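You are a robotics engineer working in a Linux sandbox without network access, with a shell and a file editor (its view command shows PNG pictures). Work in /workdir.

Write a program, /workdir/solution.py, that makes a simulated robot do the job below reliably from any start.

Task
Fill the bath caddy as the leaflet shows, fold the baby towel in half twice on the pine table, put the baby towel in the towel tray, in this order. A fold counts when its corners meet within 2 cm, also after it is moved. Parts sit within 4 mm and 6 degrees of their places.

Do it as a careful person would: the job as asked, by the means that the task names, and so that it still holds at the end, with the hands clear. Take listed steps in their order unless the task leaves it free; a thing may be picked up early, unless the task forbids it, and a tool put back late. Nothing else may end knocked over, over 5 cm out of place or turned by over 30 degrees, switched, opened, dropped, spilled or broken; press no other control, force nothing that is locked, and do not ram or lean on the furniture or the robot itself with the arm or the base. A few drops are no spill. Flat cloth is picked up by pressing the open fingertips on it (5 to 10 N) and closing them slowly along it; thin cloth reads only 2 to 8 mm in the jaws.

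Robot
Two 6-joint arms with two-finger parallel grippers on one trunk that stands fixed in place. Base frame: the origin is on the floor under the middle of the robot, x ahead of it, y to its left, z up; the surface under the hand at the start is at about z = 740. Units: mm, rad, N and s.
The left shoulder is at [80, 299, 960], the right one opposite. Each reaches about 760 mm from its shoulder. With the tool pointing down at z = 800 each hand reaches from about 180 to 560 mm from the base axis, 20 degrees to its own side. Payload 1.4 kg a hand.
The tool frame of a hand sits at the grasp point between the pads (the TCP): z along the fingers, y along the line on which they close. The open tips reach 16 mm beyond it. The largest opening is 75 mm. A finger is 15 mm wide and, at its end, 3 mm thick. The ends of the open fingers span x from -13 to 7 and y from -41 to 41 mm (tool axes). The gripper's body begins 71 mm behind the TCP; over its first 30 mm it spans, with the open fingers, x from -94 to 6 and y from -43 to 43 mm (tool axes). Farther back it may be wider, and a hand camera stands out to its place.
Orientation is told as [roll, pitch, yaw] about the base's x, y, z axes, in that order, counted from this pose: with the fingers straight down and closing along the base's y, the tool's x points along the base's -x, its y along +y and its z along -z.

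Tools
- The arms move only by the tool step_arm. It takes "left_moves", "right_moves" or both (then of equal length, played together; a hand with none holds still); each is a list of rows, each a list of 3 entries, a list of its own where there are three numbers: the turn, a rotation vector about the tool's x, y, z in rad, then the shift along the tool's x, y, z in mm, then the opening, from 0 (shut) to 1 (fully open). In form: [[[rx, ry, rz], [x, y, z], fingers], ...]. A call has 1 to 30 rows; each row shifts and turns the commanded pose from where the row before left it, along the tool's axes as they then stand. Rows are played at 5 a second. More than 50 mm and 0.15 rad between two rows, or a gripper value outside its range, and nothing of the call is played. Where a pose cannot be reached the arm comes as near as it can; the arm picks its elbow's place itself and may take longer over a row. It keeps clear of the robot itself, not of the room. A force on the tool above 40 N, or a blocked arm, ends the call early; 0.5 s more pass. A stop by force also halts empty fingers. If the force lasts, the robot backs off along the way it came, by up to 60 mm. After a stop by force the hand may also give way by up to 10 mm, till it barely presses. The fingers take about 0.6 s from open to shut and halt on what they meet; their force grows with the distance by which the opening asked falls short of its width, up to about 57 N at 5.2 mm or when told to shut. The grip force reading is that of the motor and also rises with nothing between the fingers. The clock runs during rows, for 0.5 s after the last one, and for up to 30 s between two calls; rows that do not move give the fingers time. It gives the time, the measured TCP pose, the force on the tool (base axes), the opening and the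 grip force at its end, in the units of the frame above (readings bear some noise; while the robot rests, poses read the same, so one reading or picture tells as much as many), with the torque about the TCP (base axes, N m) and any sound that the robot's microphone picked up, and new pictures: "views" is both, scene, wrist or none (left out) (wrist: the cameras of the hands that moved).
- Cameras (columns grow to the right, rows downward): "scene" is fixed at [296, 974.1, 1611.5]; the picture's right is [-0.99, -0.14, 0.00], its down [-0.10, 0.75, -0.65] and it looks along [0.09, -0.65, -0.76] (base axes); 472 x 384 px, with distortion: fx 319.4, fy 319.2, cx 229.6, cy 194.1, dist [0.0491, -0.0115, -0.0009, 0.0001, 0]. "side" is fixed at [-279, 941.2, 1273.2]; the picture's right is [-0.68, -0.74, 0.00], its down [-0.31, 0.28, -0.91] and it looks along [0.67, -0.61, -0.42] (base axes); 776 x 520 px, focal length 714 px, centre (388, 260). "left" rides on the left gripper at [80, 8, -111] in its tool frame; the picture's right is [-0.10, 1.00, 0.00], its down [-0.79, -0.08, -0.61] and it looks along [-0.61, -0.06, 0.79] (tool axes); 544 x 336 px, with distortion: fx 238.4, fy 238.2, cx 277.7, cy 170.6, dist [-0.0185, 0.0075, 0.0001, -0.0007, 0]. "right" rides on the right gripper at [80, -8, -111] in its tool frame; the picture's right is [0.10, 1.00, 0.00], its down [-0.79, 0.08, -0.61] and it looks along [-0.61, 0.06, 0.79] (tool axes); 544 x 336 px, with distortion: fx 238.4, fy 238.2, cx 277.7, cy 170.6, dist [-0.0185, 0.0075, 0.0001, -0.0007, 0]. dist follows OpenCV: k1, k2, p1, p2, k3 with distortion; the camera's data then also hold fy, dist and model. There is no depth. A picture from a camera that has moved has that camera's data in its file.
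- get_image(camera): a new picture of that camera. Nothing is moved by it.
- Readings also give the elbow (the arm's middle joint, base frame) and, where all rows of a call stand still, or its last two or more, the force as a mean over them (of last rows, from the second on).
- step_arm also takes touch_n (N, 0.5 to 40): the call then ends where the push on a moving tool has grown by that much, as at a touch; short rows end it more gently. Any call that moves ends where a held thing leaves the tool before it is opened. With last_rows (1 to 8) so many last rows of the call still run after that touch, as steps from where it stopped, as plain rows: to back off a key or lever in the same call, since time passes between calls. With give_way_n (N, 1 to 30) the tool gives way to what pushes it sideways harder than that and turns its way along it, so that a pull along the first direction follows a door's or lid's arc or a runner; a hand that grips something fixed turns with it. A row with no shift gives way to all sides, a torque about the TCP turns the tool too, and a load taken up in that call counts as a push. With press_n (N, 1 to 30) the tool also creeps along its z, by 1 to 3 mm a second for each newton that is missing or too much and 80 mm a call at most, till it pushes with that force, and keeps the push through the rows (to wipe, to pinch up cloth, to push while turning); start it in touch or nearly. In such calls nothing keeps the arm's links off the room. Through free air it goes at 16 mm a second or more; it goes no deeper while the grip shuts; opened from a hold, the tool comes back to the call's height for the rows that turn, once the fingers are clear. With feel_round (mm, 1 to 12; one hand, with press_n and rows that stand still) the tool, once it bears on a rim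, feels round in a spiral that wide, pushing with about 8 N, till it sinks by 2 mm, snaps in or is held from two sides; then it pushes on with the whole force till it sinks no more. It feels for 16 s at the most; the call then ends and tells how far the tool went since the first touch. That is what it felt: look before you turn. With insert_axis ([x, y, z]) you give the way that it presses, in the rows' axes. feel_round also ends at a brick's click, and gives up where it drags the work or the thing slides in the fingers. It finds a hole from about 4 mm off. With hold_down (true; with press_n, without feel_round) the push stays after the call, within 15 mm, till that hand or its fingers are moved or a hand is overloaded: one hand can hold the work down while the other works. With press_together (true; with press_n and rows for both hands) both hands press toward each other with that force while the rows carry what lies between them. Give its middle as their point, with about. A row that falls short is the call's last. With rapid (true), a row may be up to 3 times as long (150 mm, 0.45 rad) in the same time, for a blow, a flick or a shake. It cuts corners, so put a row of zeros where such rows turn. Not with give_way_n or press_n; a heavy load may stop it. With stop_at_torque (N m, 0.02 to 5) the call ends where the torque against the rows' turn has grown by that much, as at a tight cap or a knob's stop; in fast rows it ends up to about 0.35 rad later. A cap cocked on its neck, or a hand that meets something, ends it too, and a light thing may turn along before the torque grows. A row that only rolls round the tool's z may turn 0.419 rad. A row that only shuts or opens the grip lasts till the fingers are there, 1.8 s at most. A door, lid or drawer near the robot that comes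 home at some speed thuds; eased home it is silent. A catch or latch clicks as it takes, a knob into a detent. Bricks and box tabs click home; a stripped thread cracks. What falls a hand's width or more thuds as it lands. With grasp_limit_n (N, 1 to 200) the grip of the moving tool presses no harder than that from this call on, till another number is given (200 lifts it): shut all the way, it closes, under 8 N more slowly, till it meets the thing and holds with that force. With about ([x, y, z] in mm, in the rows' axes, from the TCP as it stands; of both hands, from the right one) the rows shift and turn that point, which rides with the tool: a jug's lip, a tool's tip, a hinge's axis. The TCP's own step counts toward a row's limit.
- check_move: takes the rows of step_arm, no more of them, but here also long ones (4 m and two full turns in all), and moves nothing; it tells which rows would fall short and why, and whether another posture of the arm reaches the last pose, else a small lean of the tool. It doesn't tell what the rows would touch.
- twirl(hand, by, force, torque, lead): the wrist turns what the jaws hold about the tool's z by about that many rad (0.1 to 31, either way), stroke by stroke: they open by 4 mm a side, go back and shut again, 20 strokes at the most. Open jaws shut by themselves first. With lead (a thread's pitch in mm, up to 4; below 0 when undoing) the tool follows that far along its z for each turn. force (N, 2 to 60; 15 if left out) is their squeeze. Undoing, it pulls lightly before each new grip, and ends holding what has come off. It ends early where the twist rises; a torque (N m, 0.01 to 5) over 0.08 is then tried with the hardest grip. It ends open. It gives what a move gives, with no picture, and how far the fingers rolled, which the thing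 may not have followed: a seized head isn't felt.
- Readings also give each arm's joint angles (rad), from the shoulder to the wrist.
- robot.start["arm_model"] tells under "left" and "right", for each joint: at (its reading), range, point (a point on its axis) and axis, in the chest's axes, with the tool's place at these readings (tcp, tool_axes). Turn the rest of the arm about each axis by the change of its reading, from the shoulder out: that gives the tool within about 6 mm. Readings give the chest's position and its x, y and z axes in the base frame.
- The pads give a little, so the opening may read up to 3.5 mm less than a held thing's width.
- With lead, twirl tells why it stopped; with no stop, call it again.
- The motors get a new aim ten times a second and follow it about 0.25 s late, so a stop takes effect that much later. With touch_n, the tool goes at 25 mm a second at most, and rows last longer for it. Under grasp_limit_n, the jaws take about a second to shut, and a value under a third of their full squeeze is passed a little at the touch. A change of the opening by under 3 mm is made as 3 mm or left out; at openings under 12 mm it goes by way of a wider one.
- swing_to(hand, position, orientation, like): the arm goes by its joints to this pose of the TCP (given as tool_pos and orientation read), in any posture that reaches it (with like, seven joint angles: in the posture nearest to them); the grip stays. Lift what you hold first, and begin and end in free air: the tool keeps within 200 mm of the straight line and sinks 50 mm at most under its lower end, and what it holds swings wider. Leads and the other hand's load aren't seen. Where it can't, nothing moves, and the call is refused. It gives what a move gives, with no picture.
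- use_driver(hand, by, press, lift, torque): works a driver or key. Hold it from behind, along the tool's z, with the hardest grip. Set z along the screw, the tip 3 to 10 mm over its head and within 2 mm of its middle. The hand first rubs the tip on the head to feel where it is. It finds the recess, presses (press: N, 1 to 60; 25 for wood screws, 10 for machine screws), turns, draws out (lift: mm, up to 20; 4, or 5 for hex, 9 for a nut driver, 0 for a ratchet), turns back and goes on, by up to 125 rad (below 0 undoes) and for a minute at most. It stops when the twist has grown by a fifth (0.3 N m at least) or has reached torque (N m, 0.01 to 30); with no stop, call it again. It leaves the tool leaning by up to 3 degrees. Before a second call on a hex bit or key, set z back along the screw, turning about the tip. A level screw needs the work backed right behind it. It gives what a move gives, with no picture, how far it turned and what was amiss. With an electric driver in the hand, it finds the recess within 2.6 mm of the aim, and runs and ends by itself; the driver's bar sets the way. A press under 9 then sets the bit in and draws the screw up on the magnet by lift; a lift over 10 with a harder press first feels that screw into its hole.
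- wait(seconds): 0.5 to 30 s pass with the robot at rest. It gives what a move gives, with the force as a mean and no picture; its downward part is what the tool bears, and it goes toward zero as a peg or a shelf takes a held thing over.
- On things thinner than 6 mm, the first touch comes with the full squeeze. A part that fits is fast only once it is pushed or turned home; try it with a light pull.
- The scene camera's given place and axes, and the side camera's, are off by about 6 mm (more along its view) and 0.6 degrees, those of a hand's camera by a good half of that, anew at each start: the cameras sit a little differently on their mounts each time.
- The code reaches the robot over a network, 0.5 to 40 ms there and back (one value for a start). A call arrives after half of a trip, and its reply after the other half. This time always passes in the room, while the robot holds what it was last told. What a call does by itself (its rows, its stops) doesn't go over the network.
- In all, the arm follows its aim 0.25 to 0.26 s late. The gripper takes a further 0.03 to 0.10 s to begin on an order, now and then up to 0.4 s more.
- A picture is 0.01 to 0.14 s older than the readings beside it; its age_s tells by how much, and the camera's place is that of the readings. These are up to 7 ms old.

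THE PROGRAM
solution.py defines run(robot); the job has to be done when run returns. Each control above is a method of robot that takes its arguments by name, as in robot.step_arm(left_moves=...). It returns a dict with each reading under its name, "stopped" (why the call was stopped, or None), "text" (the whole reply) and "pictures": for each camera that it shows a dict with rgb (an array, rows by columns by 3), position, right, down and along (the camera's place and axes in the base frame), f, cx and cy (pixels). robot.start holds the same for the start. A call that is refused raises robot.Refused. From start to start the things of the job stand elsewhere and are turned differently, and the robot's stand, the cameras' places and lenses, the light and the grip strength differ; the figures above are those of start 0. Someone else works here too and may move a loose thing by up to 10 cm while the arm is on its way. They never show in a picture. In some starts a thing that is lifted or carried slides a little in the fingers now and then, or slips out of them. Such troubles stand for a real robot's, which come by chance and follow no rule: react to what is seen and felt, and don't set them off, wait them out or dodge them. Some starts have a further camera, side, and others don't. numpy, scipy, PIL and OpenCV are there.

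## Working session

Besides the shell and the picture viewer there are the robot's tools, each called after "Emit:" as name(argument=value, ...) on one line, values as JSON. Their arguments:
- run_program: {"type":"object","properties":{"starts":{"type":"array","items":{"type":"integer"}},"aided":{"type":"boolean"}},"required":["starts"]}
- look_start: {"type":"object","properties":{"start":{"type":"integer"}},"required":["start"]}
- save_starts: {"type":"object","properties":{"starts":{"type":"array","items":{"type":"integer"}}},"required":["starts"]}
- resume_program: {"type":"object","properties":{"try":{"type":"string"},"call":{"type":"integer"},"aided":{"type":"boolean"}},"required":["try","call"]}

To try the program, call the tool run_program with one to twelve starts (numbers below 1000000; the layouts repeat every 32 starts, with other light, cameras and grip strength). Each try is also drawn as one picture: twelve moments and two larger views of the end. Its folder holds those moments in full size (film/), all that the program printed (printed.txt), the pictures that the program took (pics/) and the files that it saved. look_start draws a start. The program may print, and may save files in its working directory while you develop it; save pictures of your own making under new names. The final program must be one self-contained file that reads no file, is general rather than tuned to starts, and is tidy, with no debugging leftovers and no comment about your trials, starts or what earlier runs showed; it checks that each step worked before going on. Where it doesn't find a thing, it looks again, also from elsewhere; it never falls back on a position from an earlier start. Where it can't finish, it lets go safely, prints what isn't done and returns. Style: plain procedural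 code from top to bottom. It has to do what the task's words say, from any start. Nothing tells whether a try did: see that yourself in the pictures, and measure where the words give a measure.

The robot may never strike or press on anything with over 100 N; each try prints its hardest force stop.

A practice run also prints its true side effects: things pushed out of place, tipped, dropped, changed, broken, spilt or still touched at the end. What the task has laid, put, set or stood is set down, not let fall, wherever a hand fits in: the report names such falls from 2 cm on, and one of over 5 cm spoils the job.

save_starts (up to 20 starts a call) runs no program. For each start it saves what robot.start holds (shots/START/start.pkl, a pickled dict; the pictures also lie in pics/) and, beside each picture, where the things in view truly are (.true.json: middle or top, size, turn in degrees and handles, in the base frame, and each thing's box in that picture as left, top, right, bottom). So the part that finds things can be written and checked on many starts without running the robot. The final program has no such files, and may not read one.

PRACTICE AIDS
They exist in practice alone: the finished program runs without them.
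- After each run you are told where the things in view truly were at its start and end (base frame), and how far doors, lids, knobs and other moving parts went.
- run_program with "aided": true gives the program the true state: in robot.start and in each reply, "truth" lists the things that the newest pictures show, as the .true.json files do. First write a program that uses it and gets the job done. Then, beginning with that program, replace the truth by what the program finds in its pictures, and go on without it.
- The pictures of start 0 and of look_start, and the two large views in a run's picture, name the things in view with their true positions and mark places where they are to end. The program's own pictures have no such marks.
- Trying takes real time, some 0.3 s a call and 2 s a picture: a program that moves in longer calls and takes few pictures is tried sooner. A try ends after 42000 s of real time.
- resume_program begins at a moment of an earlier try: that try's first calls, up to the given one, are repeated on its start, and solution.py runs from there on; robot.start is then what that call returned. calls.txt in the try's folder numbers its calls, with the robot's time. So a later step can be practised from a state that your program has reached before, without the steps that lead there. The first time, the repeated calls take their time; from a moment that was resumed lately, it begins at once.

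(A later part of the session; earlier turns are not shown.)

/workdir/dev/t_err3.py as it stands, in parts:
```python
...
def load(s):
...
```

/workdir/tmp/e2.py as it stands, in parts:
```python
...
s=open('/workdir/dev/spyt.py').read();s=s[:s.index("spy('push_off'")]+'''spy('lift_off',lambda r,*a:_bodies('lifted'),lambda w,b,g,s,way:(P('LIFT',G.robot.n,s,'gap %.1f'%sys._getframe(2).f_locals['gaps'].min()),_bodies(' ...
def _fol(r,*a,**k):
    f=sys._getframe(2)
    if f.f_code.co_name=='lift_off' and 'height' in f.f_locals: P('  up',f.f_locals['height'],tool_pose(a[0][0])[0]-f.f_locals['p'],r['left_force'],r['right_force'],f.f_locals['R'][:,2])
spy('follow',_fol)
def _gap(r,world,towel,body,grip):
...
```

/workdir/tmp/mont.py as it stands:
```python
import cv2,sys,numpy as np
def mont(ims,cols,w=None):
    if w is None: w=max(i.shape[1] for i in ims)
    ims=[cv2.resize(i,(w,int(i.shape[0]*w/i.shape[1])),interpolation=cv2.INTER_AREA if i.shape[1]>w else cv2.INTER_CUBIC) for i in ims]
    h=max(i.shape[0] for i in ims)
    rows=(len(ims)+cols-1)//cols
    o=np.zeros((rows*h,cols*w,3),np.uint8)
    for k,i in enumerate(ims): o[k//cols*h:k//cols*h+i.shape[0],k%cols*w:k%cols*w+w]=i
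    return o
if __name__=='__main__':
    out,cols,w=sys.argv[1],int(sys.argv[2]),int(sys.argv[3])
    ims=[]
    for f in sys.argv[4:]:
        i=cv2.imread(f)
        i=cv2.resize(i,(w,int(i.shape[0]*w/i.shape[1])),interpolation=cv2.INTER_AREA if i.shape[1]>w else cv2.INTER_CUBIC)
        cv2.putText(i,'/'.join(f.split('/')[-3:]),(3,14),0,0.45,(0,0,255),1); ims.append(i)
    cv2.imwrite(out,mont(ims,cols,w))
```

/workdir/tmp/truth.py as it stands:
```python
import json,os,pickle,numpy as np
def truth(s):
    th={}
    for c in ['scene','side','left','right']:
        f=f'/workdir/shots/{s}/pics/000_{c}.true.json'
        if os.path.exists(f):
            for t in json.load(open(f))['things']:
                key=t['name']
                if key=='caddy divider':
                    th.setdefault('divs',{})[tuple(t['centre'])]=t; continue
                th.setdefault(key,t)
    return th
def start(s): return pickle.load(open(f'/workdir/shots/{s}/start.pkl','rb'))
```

```bash
cd /workdir && cut -c1-220 runs/116_start89/log.txt | head -60; cat dev/spyt.py
```

```text
SNAP flat 54 [223 182 743 222 -77 743 558 -57 743 562 170 743] 770.0 0.96
TRAY 58 [ 350.5 -217.9] yaw -6.7 (array([-3.5, -6.9]), np.float64(-0.7))
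 BOX 74 [397.  51.] 0.0 [354. 266.] 0
STAGE 0 74
 EDGE 74 [221.7  50. ] yaw -0.5 half 125.3 moved [ 1.7 -1. ] true [(0, 0, 132), (1, 1, -127)]
 pre 81
SNAP fold1 85 [258 180 743 245 -75 743 578 -98 743 594 161 743] 747.0 1.0
REL fold1 [-336   19 -333   23] z [3 3 3 3] max 337
 BOX 101 [417.6  40.6] -3.4 [338.6 264.2] 0
STAGE 0 101
 EDGE 101 [252.6  47.6] yaw -2.6 half 127.3 moved [ 3.3 -2.8] true [(0, -1, 133), (1, -2, -123)]
 lane [305.   36.2] [30. -9.]
TRAY 105 [ 354.1 -216.3] yaw -6.5 (array([ 0.1, -5.3]), np.float64(-0.5))
TRAY 109 [ 353.9 -214.2] yaw -6.6 (array([-0.1, -3.2]), np.float64(-0.6))
 pre 110
TRAY 118 [ 350.9 -241.2] yaw -6.9 (array([-1.1, -5.2]), np.float64(0.1))
SNAP fold1 119 [258 180 743 245 -75 743 578 -98 743 594 161 743] 747.0 1.0
REL fold1 [-336   19 -333   23] z [3 3 3 3] max 337
 BOX 135 [418.3  40.7] -3.4 [337.7 264.3] 0
STAGE 0 135
 EDGE 135 [253.5  47.3] yaw -2.5 half 127.0 moved [ 3.3 -2.9] true [(0, -1, 133), (1, -3, -123)]
 lane [284.6  33.9] [ 10. -12.]
 EDGE 144 [253.7  50.4] yaw -2.9 half 128.0 moved [0.  3.1] true [(0, -2, 130), (1, -2, -126)]
 CORNER 144 [0. 0.] [-2.2 -0.3]
 CORNER 144 [0.1 1.5] [-2.2  2.9]
 GRIP 147 [2.9, 1.4] [0.0, 0.4] l s0.10  c0.8 [('l', array([-2.7,  1.3, -0.9]), array([10. , -0.5])), ('r', array([-0.9, -2.2,  2.6]), array([11.1, 38.4]))]
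SNAP grip 148 [268 173 752 258 -57 755 560 -96 743 577 162 743] 755.0 0.95
 CARRY 149 [('l', 2.5, array([ 3.8, -5.3,  0.5]), array([ 5. , -0.3])), ('r', 1.1, array([3.4, 5. , 0.9]), array([ 6.6, 38.7]))]
SNAP carry 150 [274 174 766 260 -65 766 560 -96 743 577 162 743] 766.0 0.93
 CARRY 151 [('l', 2.5, array([ 6.8, -5.1, -0.9]), array([0., 0.])), ('r', 1.1, array([6.2, 5.6, 2.6]), array([ 1.7, 38.9]))]
SNAP carry 152 [233 162 911 221 -80 913 463 -79 743 456 180 743] 913.0 0.72
 EDGE 156 [460.8  49.5] yaw 2.1 half 126.7 moved [ -6.3 -23.2] true [(2, 2, 128), (3, 0, -131)]
 CARRY 157 [('l', 2.5, array([ 4.3, -5.3,  1.6]), array([0., 0.])), ('r', 1.1, array([0.8, 4.6, 1.2]), array([-1.4, 38.9]))]
SNAP carry 158 [388 184 835 394 -56 834 457 -80 743 457 180 743] 835.0 0.5
 CORNER 160 [ 1.6 -1.9] [-0.7  2.5]
 CORNER 162 [-4.   0.4] [-4.4  0.1]
 CARRY 163 [('l', 2.5, array([ 2.9, -5.4,  0.4]), array([0., 0.])), ('r', 1.1, array([1.5, 3.6, 1.3]), array([-1.4, 38.9]))]
SNAP carry 164 [428 185 789 434 -56 789 457 -80 743 458 180 743] 789.0 0.5
 pre 164
SNAP fold1 168 [461 192 750 477 -58 744 457 -80 743 458 180 743] 759.0 0.53
REL fold1 [ 3 12 20 22] z [10  4  3  3] max 30
 BOX 185 [382.6  53.3] 2.6 [175.  268.7] 1
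STAGE 1 185
 EDGE 185 [389.8 -75.5] yaw 1.9 half 84.0 moved [ 5.5 -0.9] true [(1, 15, -88), (2, -7, -67)]
 EDGE 191 [386.3 -80.2] yaw -1.2 half 83.9 moved [-4.6  3.6] true [(1, 24, -90), (2, 2, -71)]
TRAY none 191
 GRIP 194 [4.7] [-0.05] r s0.40 d150 c0.5 [('r', array([-0.5, -1.5,  2.6]), array([ 5.8, 38.8]))]
SNAP grip 195 [460 193 750 477 -51 744 453 -71 750 458 180 743] 768.0 0.49
 CARRY 196 [('r', 4.3, array([1.3, 1.7, 2.3]), array([ 5. , -0.1]))]
SNAP carry 197 [ 466   56  750  465  -63  827  453 -124  850  463   45  743] 860.0 0.36
 EDGE 199 [381.5  50.9] yaw 0.9 half 83.9 moved [-4.1 -4. ] true [(0, -4, 85), (3, 7, 81)]
 CARRY 200 [('r', 4.3, array([0.3, 3.5, 0.4]), array([ 5.1, -4.9]))]
SNAP carry 201 [466  56 750 474  22 793 460   5 809 463  45 743] 843.0 0.29
 EDGE 203 [388.8  50.7] yaw 1.3 half 84.1 moved [0.4 7.3] true [(0, -4, 77), (1, 31, 83), (2, 47, 69), (3, 7, 74)]
 CARRY 204 [('r', 4.3, array([ 1.7, -0.3,  0.2]), array([5. , 0.1]))]
SNAP carry 205 [466  56 750 481  31 751 467  29 766 464  45 743] 806.0 0.29
 pre 205
SNAP fold2 209 [466  56 750 483  31 753 466  30 762 464  45 743] 772.0 0.29
REL fold2 [  2  11  19 -14   2 -15] z [10 13 22  3] max 30
 BOX 225 [391. -21.] 0.0 [190. 150.] 2

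# ---- dev logging for the towel
import functools,traceback
G.last=None;G.keep=True
def tw(T): return next((t for t in T if t['name']=='baby towel'),None)
def snap(tag,cam=None):
    T=G.robot.get_image(camera=cam or ('side' if 'side' in G.robot.start['pictures'] or G.side else 'scene'))['truth'];t=tw(T) or tw(G.robot.get_image(camera='scene')['truth'])
    G.T={x['name']:x for x in T}
    if t is None: P('SNAP',tag,'unseen');return
    c=np.array(t['own_corners'],float);G.c=c;G.t=t
    P('SNAP',tag,mark(G.robot),c.ravel().astype(int),t['top_z'],t.get('lies_open'));return c
G.side=False
def _edge(r,views,edge,half,*a):
    t=tw(G.truth)
    if r is None or t is None: P(' EDGE',G.robot.n,None if r is None else (r[0][0],r[1]));return
    (p,R),h=r;c=placed(np.array(t['own_corners'],float),invert((p,R)))
    P(' EDGE',G.robot.n,p[:2],'yaw %.1f half %.1f'%(np.degrees(wrap(yaw_of(R),np.pi/2)),h),'moved',placed(p,invert(edge))[:2],'true',[(k,int(round(x[0])),int(round(x[1]))) for k,x in enumerate(c) if abs(x[0])<50])
spy('see_edge',_edge)
spy('see_towel',lambda r,*a:P(' BOX',G.robot.n,r.frame[0][:2],'%.1f'%np.degrees(yaw_of(r.frame[1])),r.size,r.folds))
def _tray(r,*a):
    t=next((t for t in G.truth if t['name']=='towel tray'),None)
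    if t and 'top' not in t: P(t);t['top']=t['centre']
    if t and not hasattr(G,'tray0'): G.tray0=np.array(t['top'],float)
    P('TRAY',G.robot.n,r[0][:2],'yaw %.1f'%np.degrees(yaw_of(r[1])),t and (r[0][:2]-t['top'][:2],round(np.degrees(wrap(yaw_of(r[1])-np.radians(t['yaw']+90),np.pi)),1)))
spy('tray_in',lambda r,*a:_tray(r) if r else P('TRAY none',G.robot.n))
def _press(r,arms,poses,d): G.press=[(a.hand[0],-miss(a,*p,PINCH),p[1][:2,2]*100) for a,p in zip(arms,poses)]
spy('press_on',lambda r,arms,poses,d,inside=0:(_press(r,arms,poses,d),np.any(inside) and P('TUCK',np.linalg.norm(inside))))
def _take(r,world,hold,*a): P(' GRIP',G.robot.n,[a.width for a in hold.arms],np.round(hold.asides,2).tolist(),hold.arms[0].hand[0],'s%.2f'%hold.start[3],'d%s'%sys._getframe(2).f_locals.get('draw','') if len(hold.arms)==1 else '','c%.1f'%hold.cost,G.press);snap('grip')
spy('take_edge',_take)
spy('release',None,lambda arms,o:P(' pre',mark(G.robot)))
def _glide(r,arms,paths,**k): G.last=[(a.hand[0],a.width,-miss(a,*path[-1],PINCH),path[-1][1][:2,2]*100) for a,path in zip(arms,paths)]
spy('glide',_glide)
def _carry(r,*a,**k): P(' CARRY',G.robot.n,G.last);snap('carry')
G.quiet=False
spy('carry',lambda r,*a,**k:None if G.quiet else _carry(r))
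spy('free_place',lambda r,w,n:P(' lane',r[0][:2],placed(r[0],invert(n))[:2]))
def rel(tag):
    c=snap(tag);e=c[0]-c[3] if tag=='flat' else None
    P('REL',tag,((c[:3]-c[3])[:,:2]).ravel().astype(int) if tag!='fold1' else np.r_[(c[0]-c[3])[:2],(c[1]-c[2])[:2]].astype(int),'z',(c[:,2]-740).astype(int),'max %.0f'%(max(np.linalg.norm((a-b)[:2]) for a in c for b in c) if tag!='fold1' else max(np.linalg.norm((c[0]-c[3])[:2]),np.linalg.norm((c[1]-c[2])[:2]))))
def true_world(robot,cad):
    T=robot.get_image(camera='scene')['truth'];things=leaflet_parts();N={'soap':'baby soap','duck':'little duck','thermometer':'bath thermometer','hairbrush':'baby hairbrush'}
    divs=[t for t in T if t['name']=='caddy divider'];D={t['name']:t for t in T}
    for th in things:
        t=(divs.pop() if divs else None) if 'divider' in th.name else D.get(N.get(th.name,th.name))
        if t:
            R=rot_z(np.radians(t['yaw']));th.pose=(np.array([*t['centre'][:2],t['foot_top_z'][0]],float)-(R[:,0]*3 if 'brush' in th.name else 0),R)
    return Record(caddy=cad,things=things,leaflet=None,stands={t.name:(t.pose,[t.stand]) for t in things if t.stand and t.pose},doubted=False,tray=None,stood=[])
def auto(robot,table):
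    p=np.r_[robot.start['left_tool_pos'],robot.start['right_tool_pos']];best=None
    for run,n in table:
        r,L,Rt=resume(robot,run,n);d=np.linalg.norm(np.r_[forward(as_drawn(L),L.q)[0],forward(as_drawn(Rt),Rt.q)[0]]-p)
        if best is None or d<best[0]: best=(d,r,L,Rt,run,n)
    P('resumed',round(best[0],1),best[4:]);G.robot=best[1];G.side=True
    try: G.robot.get_image(camera='side')
    except Exception: G.side=False
    G.robot.extra.arms=list(best[2:4]);G.keep=True
    return best[1:4]
def in_tray(tag):
    T=G.robot.get_image(camera='scene')['truth'];trs=[x for x in T if x['name']=='towel tray'] or [G.T.get('towel tray')];tr=trs[0];t=G.t
    if tr is None: return P('notray')
    at=np.array(tr.get('top') or tr['centre'],float);yaw=tr['yaw']+90
    F=(at,rot_z(wrap(np.radians(yaw),np.pi)));b=placed(np.array(t['corners'],float),invert(F));c=placed(G.c,invert(F))
    P('TRAYFIT',tag,'box',b[:,:2].min(0).astype(int),b[:,:2].max(0).astype(int),'centre',placed(np.array(t['centre']),invert(F)).astype(int),'rel',(c[:3]-c[3])[:,:2].astype(int).ravel(),'tray moved',(at-G.tray0)[:2],'' if 'top' in tr else trs)
def _stage(k):
    def before(world,towel): P('STAGE',k,mark(G.robot));G.n0=G.robot.n
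    def after(r,world,towel):
        rel(['fold1','fold2','tray'][k])
        if k==2: in_tray('end');P('INTRAY',mark(G.robot))
    spy(['fold_away','fold_aside','put_in_tray'][k],after,before)
for k in range(3): _stage(k)
spy('see_in_tray',lambda r,*a:P('ENDS',G.robot.n,np.round([r or 0],1)))
spy('stroke_top',lambda r,*a:(P(' stroke',G.stroke),rel('jog'),in_tray('jog')))
spy('let_towel_go',lambda r,w:snap('after'),lambda w:(P('TROUBLE',G.robot.n,sys.exc_info()[1]),snap('trouble')))
spy('fold_and_put_away',None,lambda w:(setattr(G,'thing',None),snap('flat')))
spy('release',None,lambda *a:setattr(G,'stroke',G.last))
spy('corner_offset',lambda r,view,edge,side,s:tw(G.truth) and P(' CORNER',G.robot.n,r[:2],min((((np.array(c)-placed(np.array([0,side*130,0]),edge)-r)[:2]) for c in tw(G.truth)['own_corners']),key=np.linalg.norm)))
def variant(table):
    f='/workdir/tmp/variant.txt';k=int(open(f).read());open(f,'w').write(str(k+1));P('VARIANT',table[k%len(table)]);return table[k%len(table)]

def _bodies(tag):
    snap(tag);T={x['name']:x for x in G.robot.get_image(camera='scene')['truth']}
    P(' BODIES',[(k,np.round(v.get('centre') or v.get('top'),0)[:2].tolist(),v.get('yaw')) for k,v in T.items() if k=='bath caddy' or 'block' in k or 'brush' in k])
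```

```bash
cd /workdir/tmp && cat > f1.py <<'E'
# fold 1: corner positions before and after release
import sys,glob,numpy as np,re
def cs(l): return np.array(l[l.index('[')+1:l.index(']')].split(),float).reshape(4,3)
for run in sys.argv[1].split(','):
  for d in sorted(glob.glob('/workdir/runs/%s*'%run),key=lambda d:int(d.split('start')[-1])):
    st=None
    for l in open(d+'/log.txt'):
        if l.startswith('STAGE'): st=int(l.split()[1])
        if st==0 and l.startswith(' GRIP'): g=re.search(r'\[.*?\] \[.*?\]',l)[0]
        if st==0 and l.startswith(' CARRY'): car=re.findall(r"\('\w', (\S+), array\(\[(.*?)\]\), array\(\[(.*?)\]",l)
        if l.startswith('SNAP carry'): a=cs(l)
        if l.startswith('SNAP fold1'):
            b=cs(l)
            if np.linalg.norm(b[0]-b[3])>100: continue
            e=b[3]-b[2];y=np.arctan2(e[1],e[0])-np.pi/2;R=np.array([[np.cos(y),-np.sin(y),0],[np.sin(y),np.cos(y),0],[0,0,1]])
            f=lambda v:'(%3d %3d %2d)'%tuple(np.round(v@R))
            print(d.split('/')[-1][:3],d.split('start')[-1],'far x %d'%b[2:,0].mean(),'pre L',f(a[0]-a[3]),'R',f(a[1]-a[2]),'post L',f(b[0]-b[3]),'R',f(b[1]-b[2]),g,'|',' '.join('%s[%s]'%(w,re.sub(r'\s+','',e)) for w,e,t in car))
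E
python3 f1.py 116; ls ../runs | grep -E '^(09|10|11)' | cut -c1-3 | uniq -c | tr '\n' ' '
```

```text
116 64 far x 448 pre L (-27   9 36) R (-26  24 47) post L ( -9  11  7) R (  5  16  7) [2.4, 2.1] [-0.1, 0.3] | 2.4[1.7,-7.,-0.5] 2.1[3.5,8.8,1.2]
116 66 far x 448 pre L (-28   2 47) R (-24  22 32) post L ( -5   8  8) R ( 13  16 17) [2.6, 2.9] [0.2, 0.7] | 2.6[3.,-9.1,0.3] 2.9[5.,5.,2.6]
116 67 far x 451 pre L (-26   7 44) R (-22  22 51) post L ( -5  16  6) R ( 11  19  5) [2.2, 3.0] [-0.15, 0.2] | 2.2[5.9,-8.2,0.4] 2.2[4.5,8.4,3.]
116 73 far x 447 pre L (-24   5 43) R (-23  25 44) post L ( -3  10  8) R (  5  16  7) [2.8, 2.1] [0.15, 0.7] | 2.5[2.4,-6.6,-0.5] 2.1[2.9,4.9,1.6]
116 74 far x 451 pre L (-28   8 37) R (-28  21 52) post L ( -6  10  7) R (  5  15  7) [2.4, 2.9] [-0.15, 0.15] | 2.2[2.8,-6.7,2.] 2.5[0.1,6.7,3.9]
116 76 far x 447 pre L (-27  11 35) R (-26  23 43) post L ( -8  11 10) R (  5  24  6) [2.6, 2.2] [0.0, 0.35] | 2.6[1.4,-3.6,-1.5] 2.2[4.1,6.8,4.]
116 80 far x 451 pre L (-28   4 42) R (-26  31 44) post L ( -2   5  7) R (  6  16  9) [2.9, 1.9] [0.2, 0.7] | 2.6[2.,-6.,-1.2] 1.3[-0.7,5.4,1.9]
116 81 far x 453 pre L (-26   9 35) R (-20  21 50) post L ( -8   6  7) R (  4  10  6) [4.1, 2.4] [-0.15, 0.25] | 2.4[5.1,-5.8,0.2] 2.4[10.3,5.5,3.1]
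116 82 far x 446 pre L (-28   3 44) R (-24  19 48) post L ( -8  13  7) R (  7  18  6) [2.3, 3.1] [-0.15, 0.15] | 2.3[1.3,-6.4,-1.] 2.3[1.1,7.7,1.7]
116 86 far x 448 pre L (-31   3 37) R (-25  21 51) post L (-10  12  9) R (  7  18  7) [2.4, 2.7] [-0.15, 0.2] | 2.4[1.4,-9.4,-0.2] 2.4[0.5,9.8,2.8]
116 89 far x 457 pre L (-30   5 46) R (-23  24 46) post L (  3  12  7) R ( 20  22  1) [2.9, 1.4] [0.0, 0.4] | 2.5[2.9,-5.4,0.4] 1.1[1.5,3.6,1.3]
116 95 far x 474 pre L (-30  16 37) R (-25  23 46) post L (-10  11  8) R (  4  16  8) [2.5, 1.6] [0.0, 0.35] | 2.4[-0.5,-4.5,0.5] 1.6[2.5,5.,1.6]
      1 090       2 091      12 093       1 094       1 095       1 096       1 097       1 098       1 099       1 100       1 101       1 102       1 103      12 104       1 105       1 106       8 107       1 108       1 109       1 110       1 111       1 112       1 113       1 114       1 115      12 116 
```

```bash
cd /workdir/tmp && cat tv.py sv.py | head -50; ls ../runs/116_start89/pics | tr '\n' ' ' | sed 's/[0-9]*_[a-z]*\.\(true\.\)\?json//g' | tr -s ' '
```

```text
# tv.py RUN:n,n ... : zoomed crops of saved hand views round the towel, upright
from data import *
from mont import mont
ims=[]
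for arg in sys.argv[1:]:
    run,idx=arg.split(':')
    have=sorted(int(f.split('/v')[-1][:-4]) for f in glob.glob('/workdir/runs/%s/v*.pkl'%run))
    for n in idx.split(','):
        n=min(have,key=lambda k:abs(k-int(n)))
        v,T=pickle.load(open('/workdir/runs/%s/v%s.pkl'%(run,n),'rb'));v=unpack(v);im=v.rgb[...,::-1].copy()
        t=next((t for t in T if t['name']=='baby towel'),None)
        if t is None: continue
        px=project(v,np.array(t['corners'],float)).clip(0,[543,335]);m=(px.min(0)+px.max(0))/2;w=min(max(np.ptp(px,axis=0)*[1,1.33])*1.35+20,440);m=m.clip([w/2,w*.375],[544-w/2,336-w*.375])
        im=cv2.resize(cv2.getRectSubPix(im,(int(w),int(w*.75)),(float(m[0]),float(m[1]))),(400,300),interpolation=cv2.INTER_CUBIC)
        for k,q in enumerate(project(v,np.array(t['own_corners'],float))):
            x,y=((q-m)*400/int(w)+[200,150]).clip(-999,999).astype(int);cv2.circle(im,(int(x),int(y)),2,[(0,255,0),(0,255,255),(0,0,255),(255,255,255)][k],-1)
        im=im[::-1,::-1].copy();cv2.putText(im,run[-2:]+' %d'%n,(5,15),0,.5,(0,0,255));ims.append(im)
cv2.imwrite('/workdir/tmp/a.png',mont(ims,min(4,len(ims))))
# sv.py size RUN:stage:i,i ... : zoom the fixed-camera pictures of a stage's SNAPs round the loose corner
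import sys,json,glob,cv2,numpy as np
from mont import mont
size=float(sys.argv[1]);ims=[]
for a in sys.argv[2:]:
    run,st,idx=a.split(':');d='/workdir/runs/'+run.replace('_','_start');stage=None;S=[]
    for l in open(d+'/log.txt'):
        if l.startswith('STAGE'): stage=l.split()[1]
        if l.startswith('SNAP') and '[' in l and stage==st: S.append((int(l.split()[2]),np.array(l[l.index('[')+1:l.index(']')].split(),float).reshape(4,3)))
    calls=[l for l in open(d+'/calls.txt') if 'get_image' in l];ns=[int(l.split()[0].strip(':')) for l in calls]
    fs=sorted(glob.glob(d+'/pics/*.png'),key=lambda f:int(f.split('/')[-1].split('_')[0]));M=dict(zip(ns[::-1],fs[::-1]))
    for i in idx.split(','):
        n,c=S[int(i)];f=M[n];j=json.load(open(f[:-4]+'.json'));im=cv2.imread(f);pt=(c.mean(0) if st!='1' else c[1:3].mean(0)-[50,0,0]);pt[2]=max(pt[2]-40,765)
        v=pt-j['position'];z=v@j['along'];m=(j['cx']+j['f']*(v@j['right'])/z,j['cy']+j['f']*(v@j['down'])/z);w=int(size*j['f']/z)
        o=cv2.resize(cv2.getRectSubPix(im,(w,w*3//4),m),(320,240),interpolation=cv2.INTER_CUBIC);cv2.putText(o,run+' %d'%n,(4,14),0,.5,(0,0,255));ims.append(o)
cv2.imwrite('a.png',mont(ims,len(idx.split(',')) if len(idx.split(','))>2 else 4))
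 000_left.png 000_right.png 000_scene.png 000_side.png 005_left.png 009_left.png 012_left.png 016_left.png 019_left.png 023_left.png 027_left.png 031_left.png 035_left.png 042_right.png 045_right.png 049_right.png 052_right.png 056_right.png 059_right.png 063_right.png 066_scene.png 067_side.png 071_right.png 076_left.png 081_right.png 086_left.png 090_right.png 104_side.png 109_left.png 113_right.png 118_left.png 122_right.png 127_right.png 132_right.png 143_right.png 144_side.png 148_left.png 153_right.png 157_left.png 162_right.png 170_left.png 172_right.png 176_side.png 178_side.png 181_side.png 183_left.png 185_right.png 187_side.png 189_left.png 191_right.png 193_side.png 198_side.png 202_left.png 208_right.png 212_left.png 216_right.png 223_right.png 227_side.png 230_side.png 232_right.png 234_side.png 236_right.png 238_side.png 242_side.png 246_left.png 251_right.png 255_left.png 259_right.png 264_right.png 270_right.png 274_side.png 276_side.png 279_side.png 281_right.png 283_side.png 287_side.png 288_scene.png 292_right.png 302_side.png 303_scene.png 307_right.png 
```

```bash
cd /workdir/tmp && python3 - <<'E'
import cv2,json,numpy as np
from mont import mont
ims=[]
for d,ns in (('116_start89',(176,178,181,187,193,198)),):
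  for n in ns:
    f='/workdir/runs/%s/pics/%03d_side.png'%(d,n);j=json.load(open(f[:-4]+'.json'));im=cv2.imread(f);pt=np.array([360,50,800.])
    v=pt-j['position'];z=v@j['along'];m=(j['cx']+j['f']*(v@j['right'])/z,j['cy']+j['f']*(v@j['down'])/z);w=int(460*j['f']/z)
    ims.append(cv2.resize(cv2.getRectSubPix(im,(w,w*3//4),m),(480,360),interpolation=cv2.INTER_CUBIC))
cv2.imwrite('a.png',mont(ims,3))
E
```

```text
(no output)
```

View /workdir/tmp/a.png

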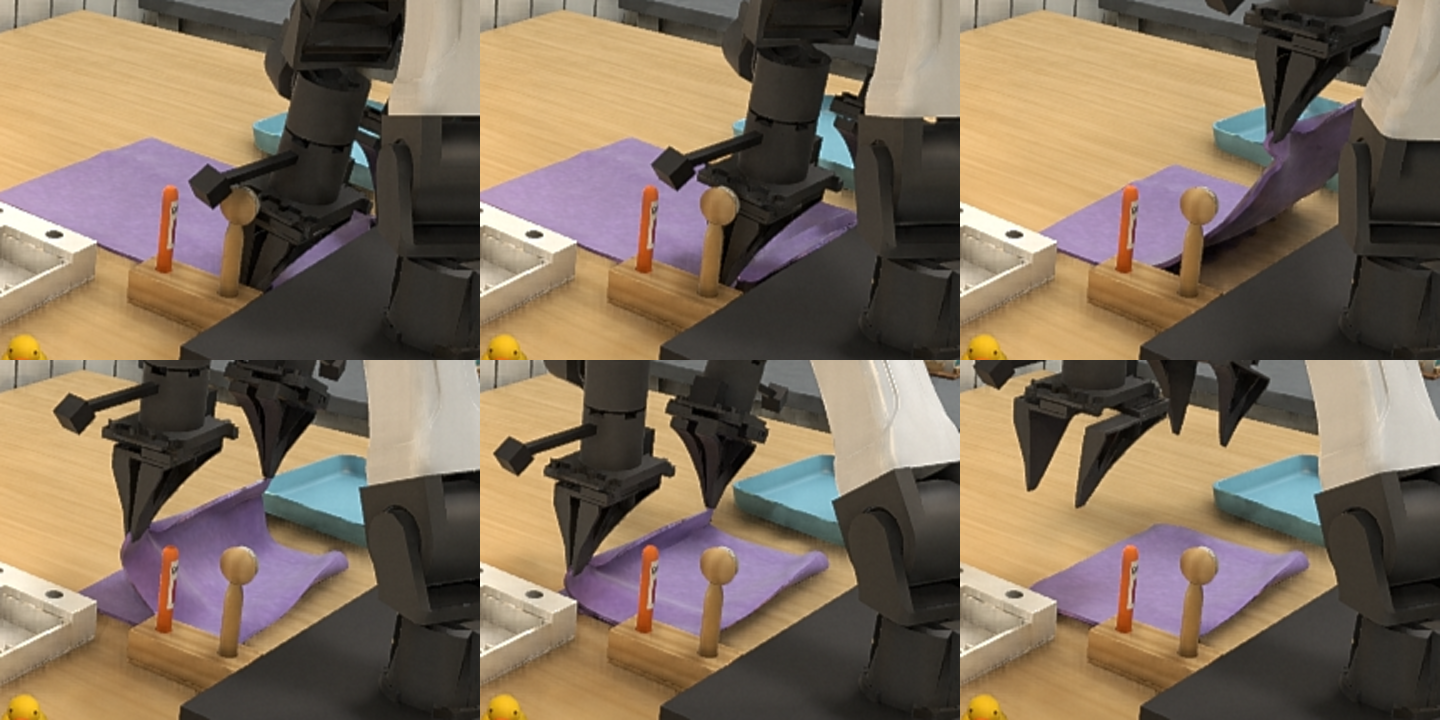

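```bash
cd /workdir/tmp && cat > f1.py <<'E'
# fold 1: corner positions before and after release
import sys,glob,numpy as np,re
def cs(l): return np.array(l[l.index('[')+1:l.index(']')].split(),float).reshape(4,3)
for run in sys.argv[1].split(','):
  for d in sorted(glob.glob('/workdir/runs/%s*'%run),key=lambda d:int(d.split('start')[-1])):
    st=None;S=[]
    for l in open(d+'/log.txt'):
        if l.startswith('STAGE'): st=int(l.split()[1])
        if st==0 and l.startswith(' GRIP'): g=re.search(r'\[.*?\] \[.*?\]',l)[0]
        if st==0 and l.startswith(' CARRY'): car=re.findall(r"\('\w', (\S+), array\(\[(.*?)\]\), array\(\[(.*?)\]",l)
        if l.startswith('SNAP carry') and '[' in l: a=cs(l);S.append(a)
        if l.startswith('SNAP fold1') and '[' in l:
            b=cs(l)
            if np.linalg.norm(b[0]-b[3])>100 or len(S)<3: continue
            e=b[3]-b[2];y=np.arctan2(e[1],e[0])-np.pi/2;R=np.array([[np.cos(y),-np.sin(y),0],[np.sin(y),np.cos(y),0],[0,0,1]])
            f=lambda a:'%4d %2d %3d,%4d %2d %3d'%tuple(np.round(np.r_[(a[0]-a[3])@R,(a[1]-a[2])@R]))
            print(d.split('/')[-1][:3],'%3s'%d.split('start')[-1],f(S[-3]),'|',f(S[-2]),'|',f(a),'|',f(b),'|',*[w for w,e,t in car])
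E
python3 f1.py 093,104,107,116
```

```text
093   6 -235 -16 162,-238  2 170 |  -70  4  82, -66 23  92 |  -25  5  38, -23 25  48 |   -8 15   6,  15 26   8 | 2.4 2.2
093   8 -239 -3 160,-244 12 168 |  -72  6  80, -71 20  92 |  -22  9  37, -29 24  48 |   -2 13   7,  17 22   3 | 3.5 1.8
093   9 -237 -5 160,-240 14 169 |  -68  7  82, -70 27  92 |  -24  5  36, -23 25  46 |   -1  6   9,   4 12   6 | 3.2 2.5
093  12 -234 -13 163,-232  6 167 |  -69  7  84, -64 27  94 |  -28  8  40, -21 27  49 |   -6 13   7,   9 21   5 | 2.6 2.4
093  13 -238 -5 161,-238 10 171 |  -70  6  83, -65 24  93 |  -27  7  38, -22 25  49 |   -5 11   8,   9 21   6 | 3.1 2.3
093  14 -237 -8 162,-238  7 170 |  -72  3  84, -68 21  91 |  -24  6  39, -23 25  47 |   -2 10   8,  11 21   6 | 3.1 2.3
093  15 -237 -1 165,-241 12 170 |  -69  8  82, -65 23  93 |  -27  6  38, -24 22  47 |   -3  9   8,   6 14   7 | 2.8 2.4
093  23 -221 -13 162,-241  1 168 |  -69  8  83, -61 24  91 |  -27  2  37, -25 18  45 |   15  4   8,  18 10   1 | 2.7 1.6
093  34 -231 -13 163,-240  3 164 |  -70  6  82, -55 24  92 |  -35 11  37, -20 29  50 |  -12 14  10,  10 29   5 | 2.4 2.1
104   0 -238 -4 162,-237  6 168 |  -70 12  82, -65 24  92 |  -23  8  39, -27 20  48 |   -5  9   7,   5 18   7 | 2.4 2.2
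104   2 -240  4 157,-240 10 168 |  -68 12  82, -63 20  89 |  -26 12  35, -28 20  44 |   -8 11   7,   7 17   7 | 2.4 1.8
104   8 -237 -8 157,-240  3 169 |  -71  5  82, -66 19  95 |  -27  8  38, -27 21  51 |   -6  9   7,   3 13   7 | 2.4 2.4
104   9 -233 -5 168,-243 14 170 |  -70  4  91, -70 24  93 |  -24  5  48, -25 25  48 |    1  4   7,   2  8   7 | 2.5 2.3
104  10 -237 -12 159,-240  5 171 |  -69 -2  81, -69 19  96 |  -26  1  37, -27 21  52 |   -5  9   9,   2 14   6 | 2.4 2.4
104  14 -236 -1 163,-238 16 165 |  -69  1  86, -66 19  85 |  -26  7  42, -23 25  40 |    0  6   6,   5 14   7 | 2.6 2.2
104  17 -238 -6 160,-241 13 171 |  -71  6  81, -65 26  93 |  -27  3  36, -22 22  48 |   -3  4   8,   3  8   6 | 3.0 2.4
104  19 -240  0 162,-240  6 171 |  -71  8  83, -71 17  93 |  -26 11  36, -22 19  52 |   -4 12   8,  12 18   5 | 3.4 2.3
104  20 -234 -8 160,-241  4 168 |  -70  2  83, -68 17  92 |  -29  5  38, -25 21  47 |   -8  9   8,   6 20   5 | 2.5 2.5
104  23 -231 -7 168,-226  5 156 |  -68  2  91, -68 15  78 |  -27  3  45, -22 16  34 |   -4 12   7,  16 20  18 | 2.4 2.7
104  27 -237 -9 159,-237 -3 174 |  -72 12  83, -65 20  92 |  -26 11  36, -26 19  49 |   -8 11   8,   7 16   6 | 2.2 1.5
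104  31 -236 -1 163,-238  6 169 |  -69 14  82, -68 21  93 |  -26  9  39, -26 17  49 |   -4  5   8,   4 10   7 | 2.3 1.7
107   2 -235 -7 168,-245  4 168 |  -67  4  92, -62 18  90 |  -29  6  49, -22 20  46 |   -8 14   8,  11 21   6 | 2.4 2.1
107   8 -238 -8 159,-240  8 168 |  -70  5  84, -67 23  95 |  -28  9  38, -28 26  48 |   -7 12   7,   7 21   5 | 2.4 2.4
107  14 -235  3 159,-242 22 170 |  -68 11  83, -66 31  88 |  -26 10  39, -24 31  44 |   -7  8   7,   7 15   8 | 2.3 1.9
107  16 -237  2 167,-243 18 172 |  -67  7  88, -66 25  89 |  -25 10  42, -24 27  47 |    0 11   8,  11 16   7 | 2.7 2.2
107  17 -238 -7 161,-239 13 171 |  -70  4  83, -66 26  94 |  -26  2  38, -20 23  50 |   -2  3   8,   4  8   6 | 2.9 2.4
107  19 -241  0 161,-238  9 172 |  -74  8  82, -69 18  96 |  -26 13  35, -28 22  52 |   -5 13   8,   9 20   4 | 3.1 2.6
107  23 -230 -15 167,-237  1 165 |  -70  6  89, -65 23  87 |  -28  7  44, -23 22  43 |   -6 13   7,   8 21   6 | 2.4 1.9
107  25 -220 -16 167,-236  6 163 |  -66  5  90, -60 27  83 |  -28  3  45, -22 25  38 |    7  8   7,  13 17   8 | 2.6 2.2
116  64 -237 -12 159,-237  3 170 |  -71  6  80, -65 22  92 |  -27  9  36, -26 24  47 |   -9 11   7,   5 16   7 | 2.4 2.1
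116  66 -236 -7 168,-229 13 156 |  -65  0  91, -66 21  77 |  -28  2  47, -24 22  32 |   -5  8   8,  13 16  17 | 2.6 2.9
116  67 -231 -5 168,-236  8 169 |  -67  5  89, -66 21  94 |  -26  7  44, -22 22  51 |   -5 16   6,  11 19   5 | 2.2 2.2
116  73 -236 -5 165,-236 15 167 |  -70  3  89, -69 23  88 |  -24  5  43, -23 25  44 |   -3 10   8,   5 16   7 | 2.5 2.1
116  74 -238 -5 158,-237  5 170 |  -70  7  82, -65 21  94 |  -28  8  37, -28 21  52 |   -6 10   7,   5 15   7 | 2.2 2.5
116  76 -238  1 159,-236 12 162 |  -70 12  80, -67 25  87 |  -27 11  35, -26 23  43 |   -8 11  10,   5 24   6 | 2.6 2.2
116  80 -238 -4 165,-243 20 167 |  -69  7  88, -70 33  87 |  -28  4  42, -26 31  44 |   -2  5   7,   6 16   9 | 2.6 1.3
116  81 -244  5 157,-243 16 170 |  -71  9  80, -67 21  94 |  -26  9  35, -20 21  50 |   -8  6   7,   4 10   6 | 2.4 2.4
116  82 -236 -17 167,-237 -3 170 |  -76  7  87, -67 23  95 |  -28  3  44, -24 19  48 |   -8 13   7,   7 18   6 | 2.3 2.3
116  86 -235 -11 160,-239  4 169 |  -68  3  81, -70 21  93 |  -31  3  37, -25 21  51 |  -10 12   9,   7 18   7 | 2.4 2.4
116  89 -223 -19 168,-242 -2 170 |  -69  4  92, -63 24  91 |  -30  5  46, -23 24  46 |    3 12   7,  20 22   1 | 2.5 1.1
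116  95 -241 11 156,-240 16 167 |  -74 16  82, -70 24  91 |  -30 16  37, -25 23  46 |  -10 11   8,   4 16   8 | 2.4 1.6
```

```bash
cd /workdir/tmp && for d in ../runs/116_* ../runs/107_start25 ../runs/093_start23 ../runs/107_start23; do echo -n "$(basename $d):$(ls $d/pics | grep -c side.png) "; done; cat > sw.py <<'E'
# sw.py size x,y,z RUN:stage:i,i ... : fixed-camera pictures of a stage's SNAPs round a point
import sys,json,glob,cv2,numpy as np
from mont import mont
size=float(sys.argv[1]);pt=np.array(sys.argv[2].split(','),float);ims=[]
for a in sys.argv[3:]:
    run,st,idx=a.split(':');d='/workdir/runs/'+run.replace('_','_start');stage=None;S=[]
    for l in open(d+'/log.txt'):
        if l.startswith('STAGE'): stage=l.split()[1]
        if l.startswith('SNAP') and '[' in l and stage==st: S.append(int(l.split()[2]))
    calls=[l for l in open(d+'/calls.txt') if 'get_image' in l];ns=[int(l.split()[0].strip(':')) for l in calls]
    fs=sorted(glob.glob(d+'/pics/*.png'),key=lambda f:int(f.split('/')[-1].split('_')[0]));M=dict(zip(ns[::-1],fs[::-1]))
    for i in idx.split(','):
        n=S[int(i)];f=M[n];j=json.load(open(f[:-4]+'.json'));im=cv2.imread(f)
        v=pt-j['position'];z=v@j['along'];m=(j['cx']+j['f']*(v@j['right'])/z,j['cy']+j['f']*(v@j['down'])/z);w=int(size*j['f']/z)
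        o=cv2.resize(cv2.getRectSubPix(im,(w,w*3//4),m),(320,240),interpolation=cv2.INTER_CUBIC);cv2.putText(o,run+' %d'%n,(4,14),0,.5,(0,0,255));ims.append(o)
cv2.imwrite('a.png',mont(ims,len(idx.split(',')) if len(idx.split(','))>2 else 4))
E
```

```text
116_start64:19 116_start66:20 116_start67:19 116_start73:19 116_start74:19 116_start76:20 116_start80:21 116_start81:19 116_start82:21 116_start86:19 116_start89:21 116_start95:19 107_start25:21 093_start23:19 107_start23:20 
```

```bash
cd /workdir/tmp && python3 sw.py 420 370,60,800 107_25:0:-4,-3,-2,-1 093_23:0:-4,-3,-2,-1 107_23:0:-4,-3,-2,-1 116_73:0:-4,-3,-2,-1
```

```text
(no output)
```

View /workdir/tmp/a.png

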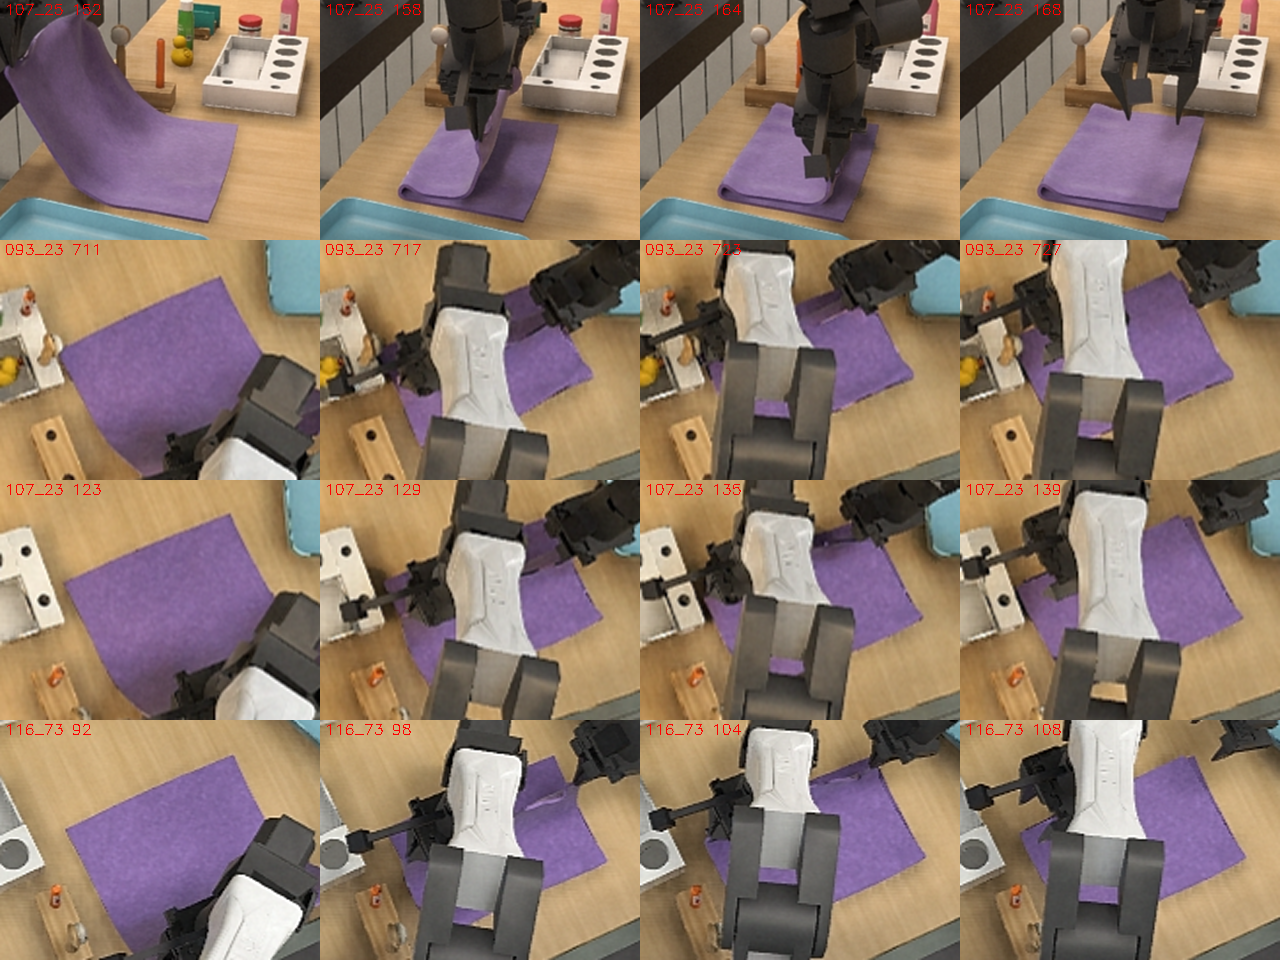

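```bash
cd /workdir/tmp && cat data.py | head -30; sed -n 1,60p ../dev/common.py | cut -c1-200; ls ../runs/116_start89 | head -40 | tr '\n' ' '
```

```text
import sys,pickle,glob,json,cv2,numpy as np,os
sys.path[:0]=['/workdir/tmp','/workdir/dev']
from lib import *
from truth import truth,start
np.set_printoptions(precision=2,suppress=True,linewidth=200)
NAME={'yellow':'bath foam bottle','blue':'shampoo bottle','pink':'body milk bottle','green':'massage oil bottle','soap':'baby soap','jar':'cream jar','duck':'little duck','brush':'baby hairbrush','thermometer':'bath thermometer'}
def unpack(d):
    d=dict(d);d['rgb']=cv2.imdecode(d['rgb'],1);d['hidden']=cv2.imdecode(d['hidden'],0)>0;return Record(**d)
def pack(v):
    d={k:x for k,x in vars(v).items() if k in('rgb','hidden','p','R','focal','centre','dist','tool','angles')};d['rgb']=cv2.imencode('.png',v.rgb)[1];d['hidden']=cv2.imencode('.png',v.hidden.astype(np.uint8))[1];return d
def pose_of(t,name=''):
    R=rot_z(np.radians(t['yaw']));p=np.array([*t['centre'][:2],t['foot_top_z'][0]],float)
    if 'hairbrush' in t['name']: p-=R[:,0]*3
    return p,R
def poses(s):
    T=truth(s%32);o={k:pose_of(T[n]) for k,n in NAME.items() if n in T}
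    for i,d in enumerate(T['divs'].values()): o['divider%d'%i]=pose_of(d)
    o['caddy']=pose_of(T['bath caddy']);return o
def pic(f):
    j=json.load(open(f[:-4]+'.json'));j['rgb']=cv2.imread(f)[...,::-1];return view_of(j)
def hand_views(s):
    f='/workdir/tmp/hv%d.pkl'%s
    if not os.path.exists(f):
        d='/workdir/runs/044_start%d'%s;st=pickle.load(open(glob.glob(d+'/state*.pkl')[0],'rb'));L=Record(**st[0][0]);cad=st[1];out=[]
        for g in sorted(glob.glob(d+'/pics/*_left.png'))[1:10]:
            v=pic(g);v.hidden=gripper_mask(v.rgb);R=v.R@L.given_mount[1].T;p=v.p-R@L.given_mount[0]
            q=inverse(L,p+L.shift,R)
            if q is None: continue
            p,R=forward(L,q+L.offsets);v.p,v.R=p+R@L.mount[0],R@L.mount[1];v.tool=(p,R)
            (pc,Rc),sh,n,_=fit_caddy(v,cad,[4,4,4,8,8,8],(8,6,4,2,2))

import pickle,time,sys,json
sys.path.insert(0,'/workdir/tmp')
np.set_printoptions(precision=1,suppress=True,linewidth=220)
_f=open('log.txt','w')
def P(*a): print(*a,file=_f,flush=True)
def TR(robot,cam='scene'):
    r=robot.get_image(camera=cam);return {t['name']:t for t in r['truth']}
def save_state(robot,L,Rt,extra=None):
    pickle.dump(([{k:v for k,v in vars(a).items() if k!='robot'} for a in(L,Rt)],extra),open('state.pkl','wb'))
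def load_state(robot,path):
    d,extra=pickle.load(open(path,'rb'));[x.setdefault('tilt',np.eye(3)) for x in d];return Record(robot=robot,**d[0]),Record(robot=robot,**d[1]),extra
def setup(robot):
    L,Rt=new_arm(robot,'left'),new_arm(robot,'right')
    swing(Rt,motors_for(Rt,[300,-330,1000],tool_axes(0,.1)))
    cad=find_caddy(L);cad=calibrate(L,cad,[100,100,300],8)
    swing(L,motors_for(L,[200,600,1000],tool_axes(1.1,0)))
    c2=calibrate(Rt,cad,[.5,.5,2],7)
    swing(Rt,motors_for(Rt,[300,-330,1000],tool_axes(0,.1)))
    return L,Rt,cad
def corners(robot,cam='side'):
    t=TR(robot,cam)['baby towel'];return np.array(t['own_corners'],float)
def jac(arm):
    p,R,points,axes=chain(arm,arm.q);return np.vstack([np.cross(axes,p-points).T,axes.T])
class Cap(BaseException): pass
class Counted:
    cap=1e9
    def __init__(s,r,n=0): s.r=r;s.n=n;s.start=r.start;s.Refused=r.Refused;s.arms=None;s.extra=None
    def __getattr__(s,k):
        f=getattr(s.r,k)
        def g(**kw):
            if s.n>s.cap: raise Cap()
            s.n+=1;s.last=f(**kw);return s.last
        return g
def mark(robot):
    pickle.dump(([{k:v for k,v in vars(a).items() if k!='robot'} for a in robot.arms],Record(**{k:v for k,v in vars(robot.extra).items() if k!='arms'})),open('state%d.pkl'%robot.n,'wb'));return robot.
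def resume(robot,run,n):
    import os
    robot=Counted(robot,n);f='/workdir/runs/%s/state%d.pkl'%(run,n)
    L,Rt,robot.extra=load_state(robot,f if os.path.exists(f) else '/workdir/runs/%s/state.pkl'%run);robot.arms=[L,Rt];return robot,L,Rt
calls.txt film film.png land.txt log.txt pics printed.txt solution.py state101.pkl state110.pkl state119.pkl state135.pkl state148.pkl state150.pkl state152.pkl state158.pkl state164.pkl state168.pkl state185.pkl state195.pkl state197.pkl state201.pkl state205.pkl state209.pkl state225.pkl state239.pkl state241.pkl state243.pkl state247.pkl state251.pkl state252.pkl state261.pkl state265.pkl state54.pkl state74.pkl state81.pkl state85.pkl v10.pkl v101.pkl v105.pkl 
```

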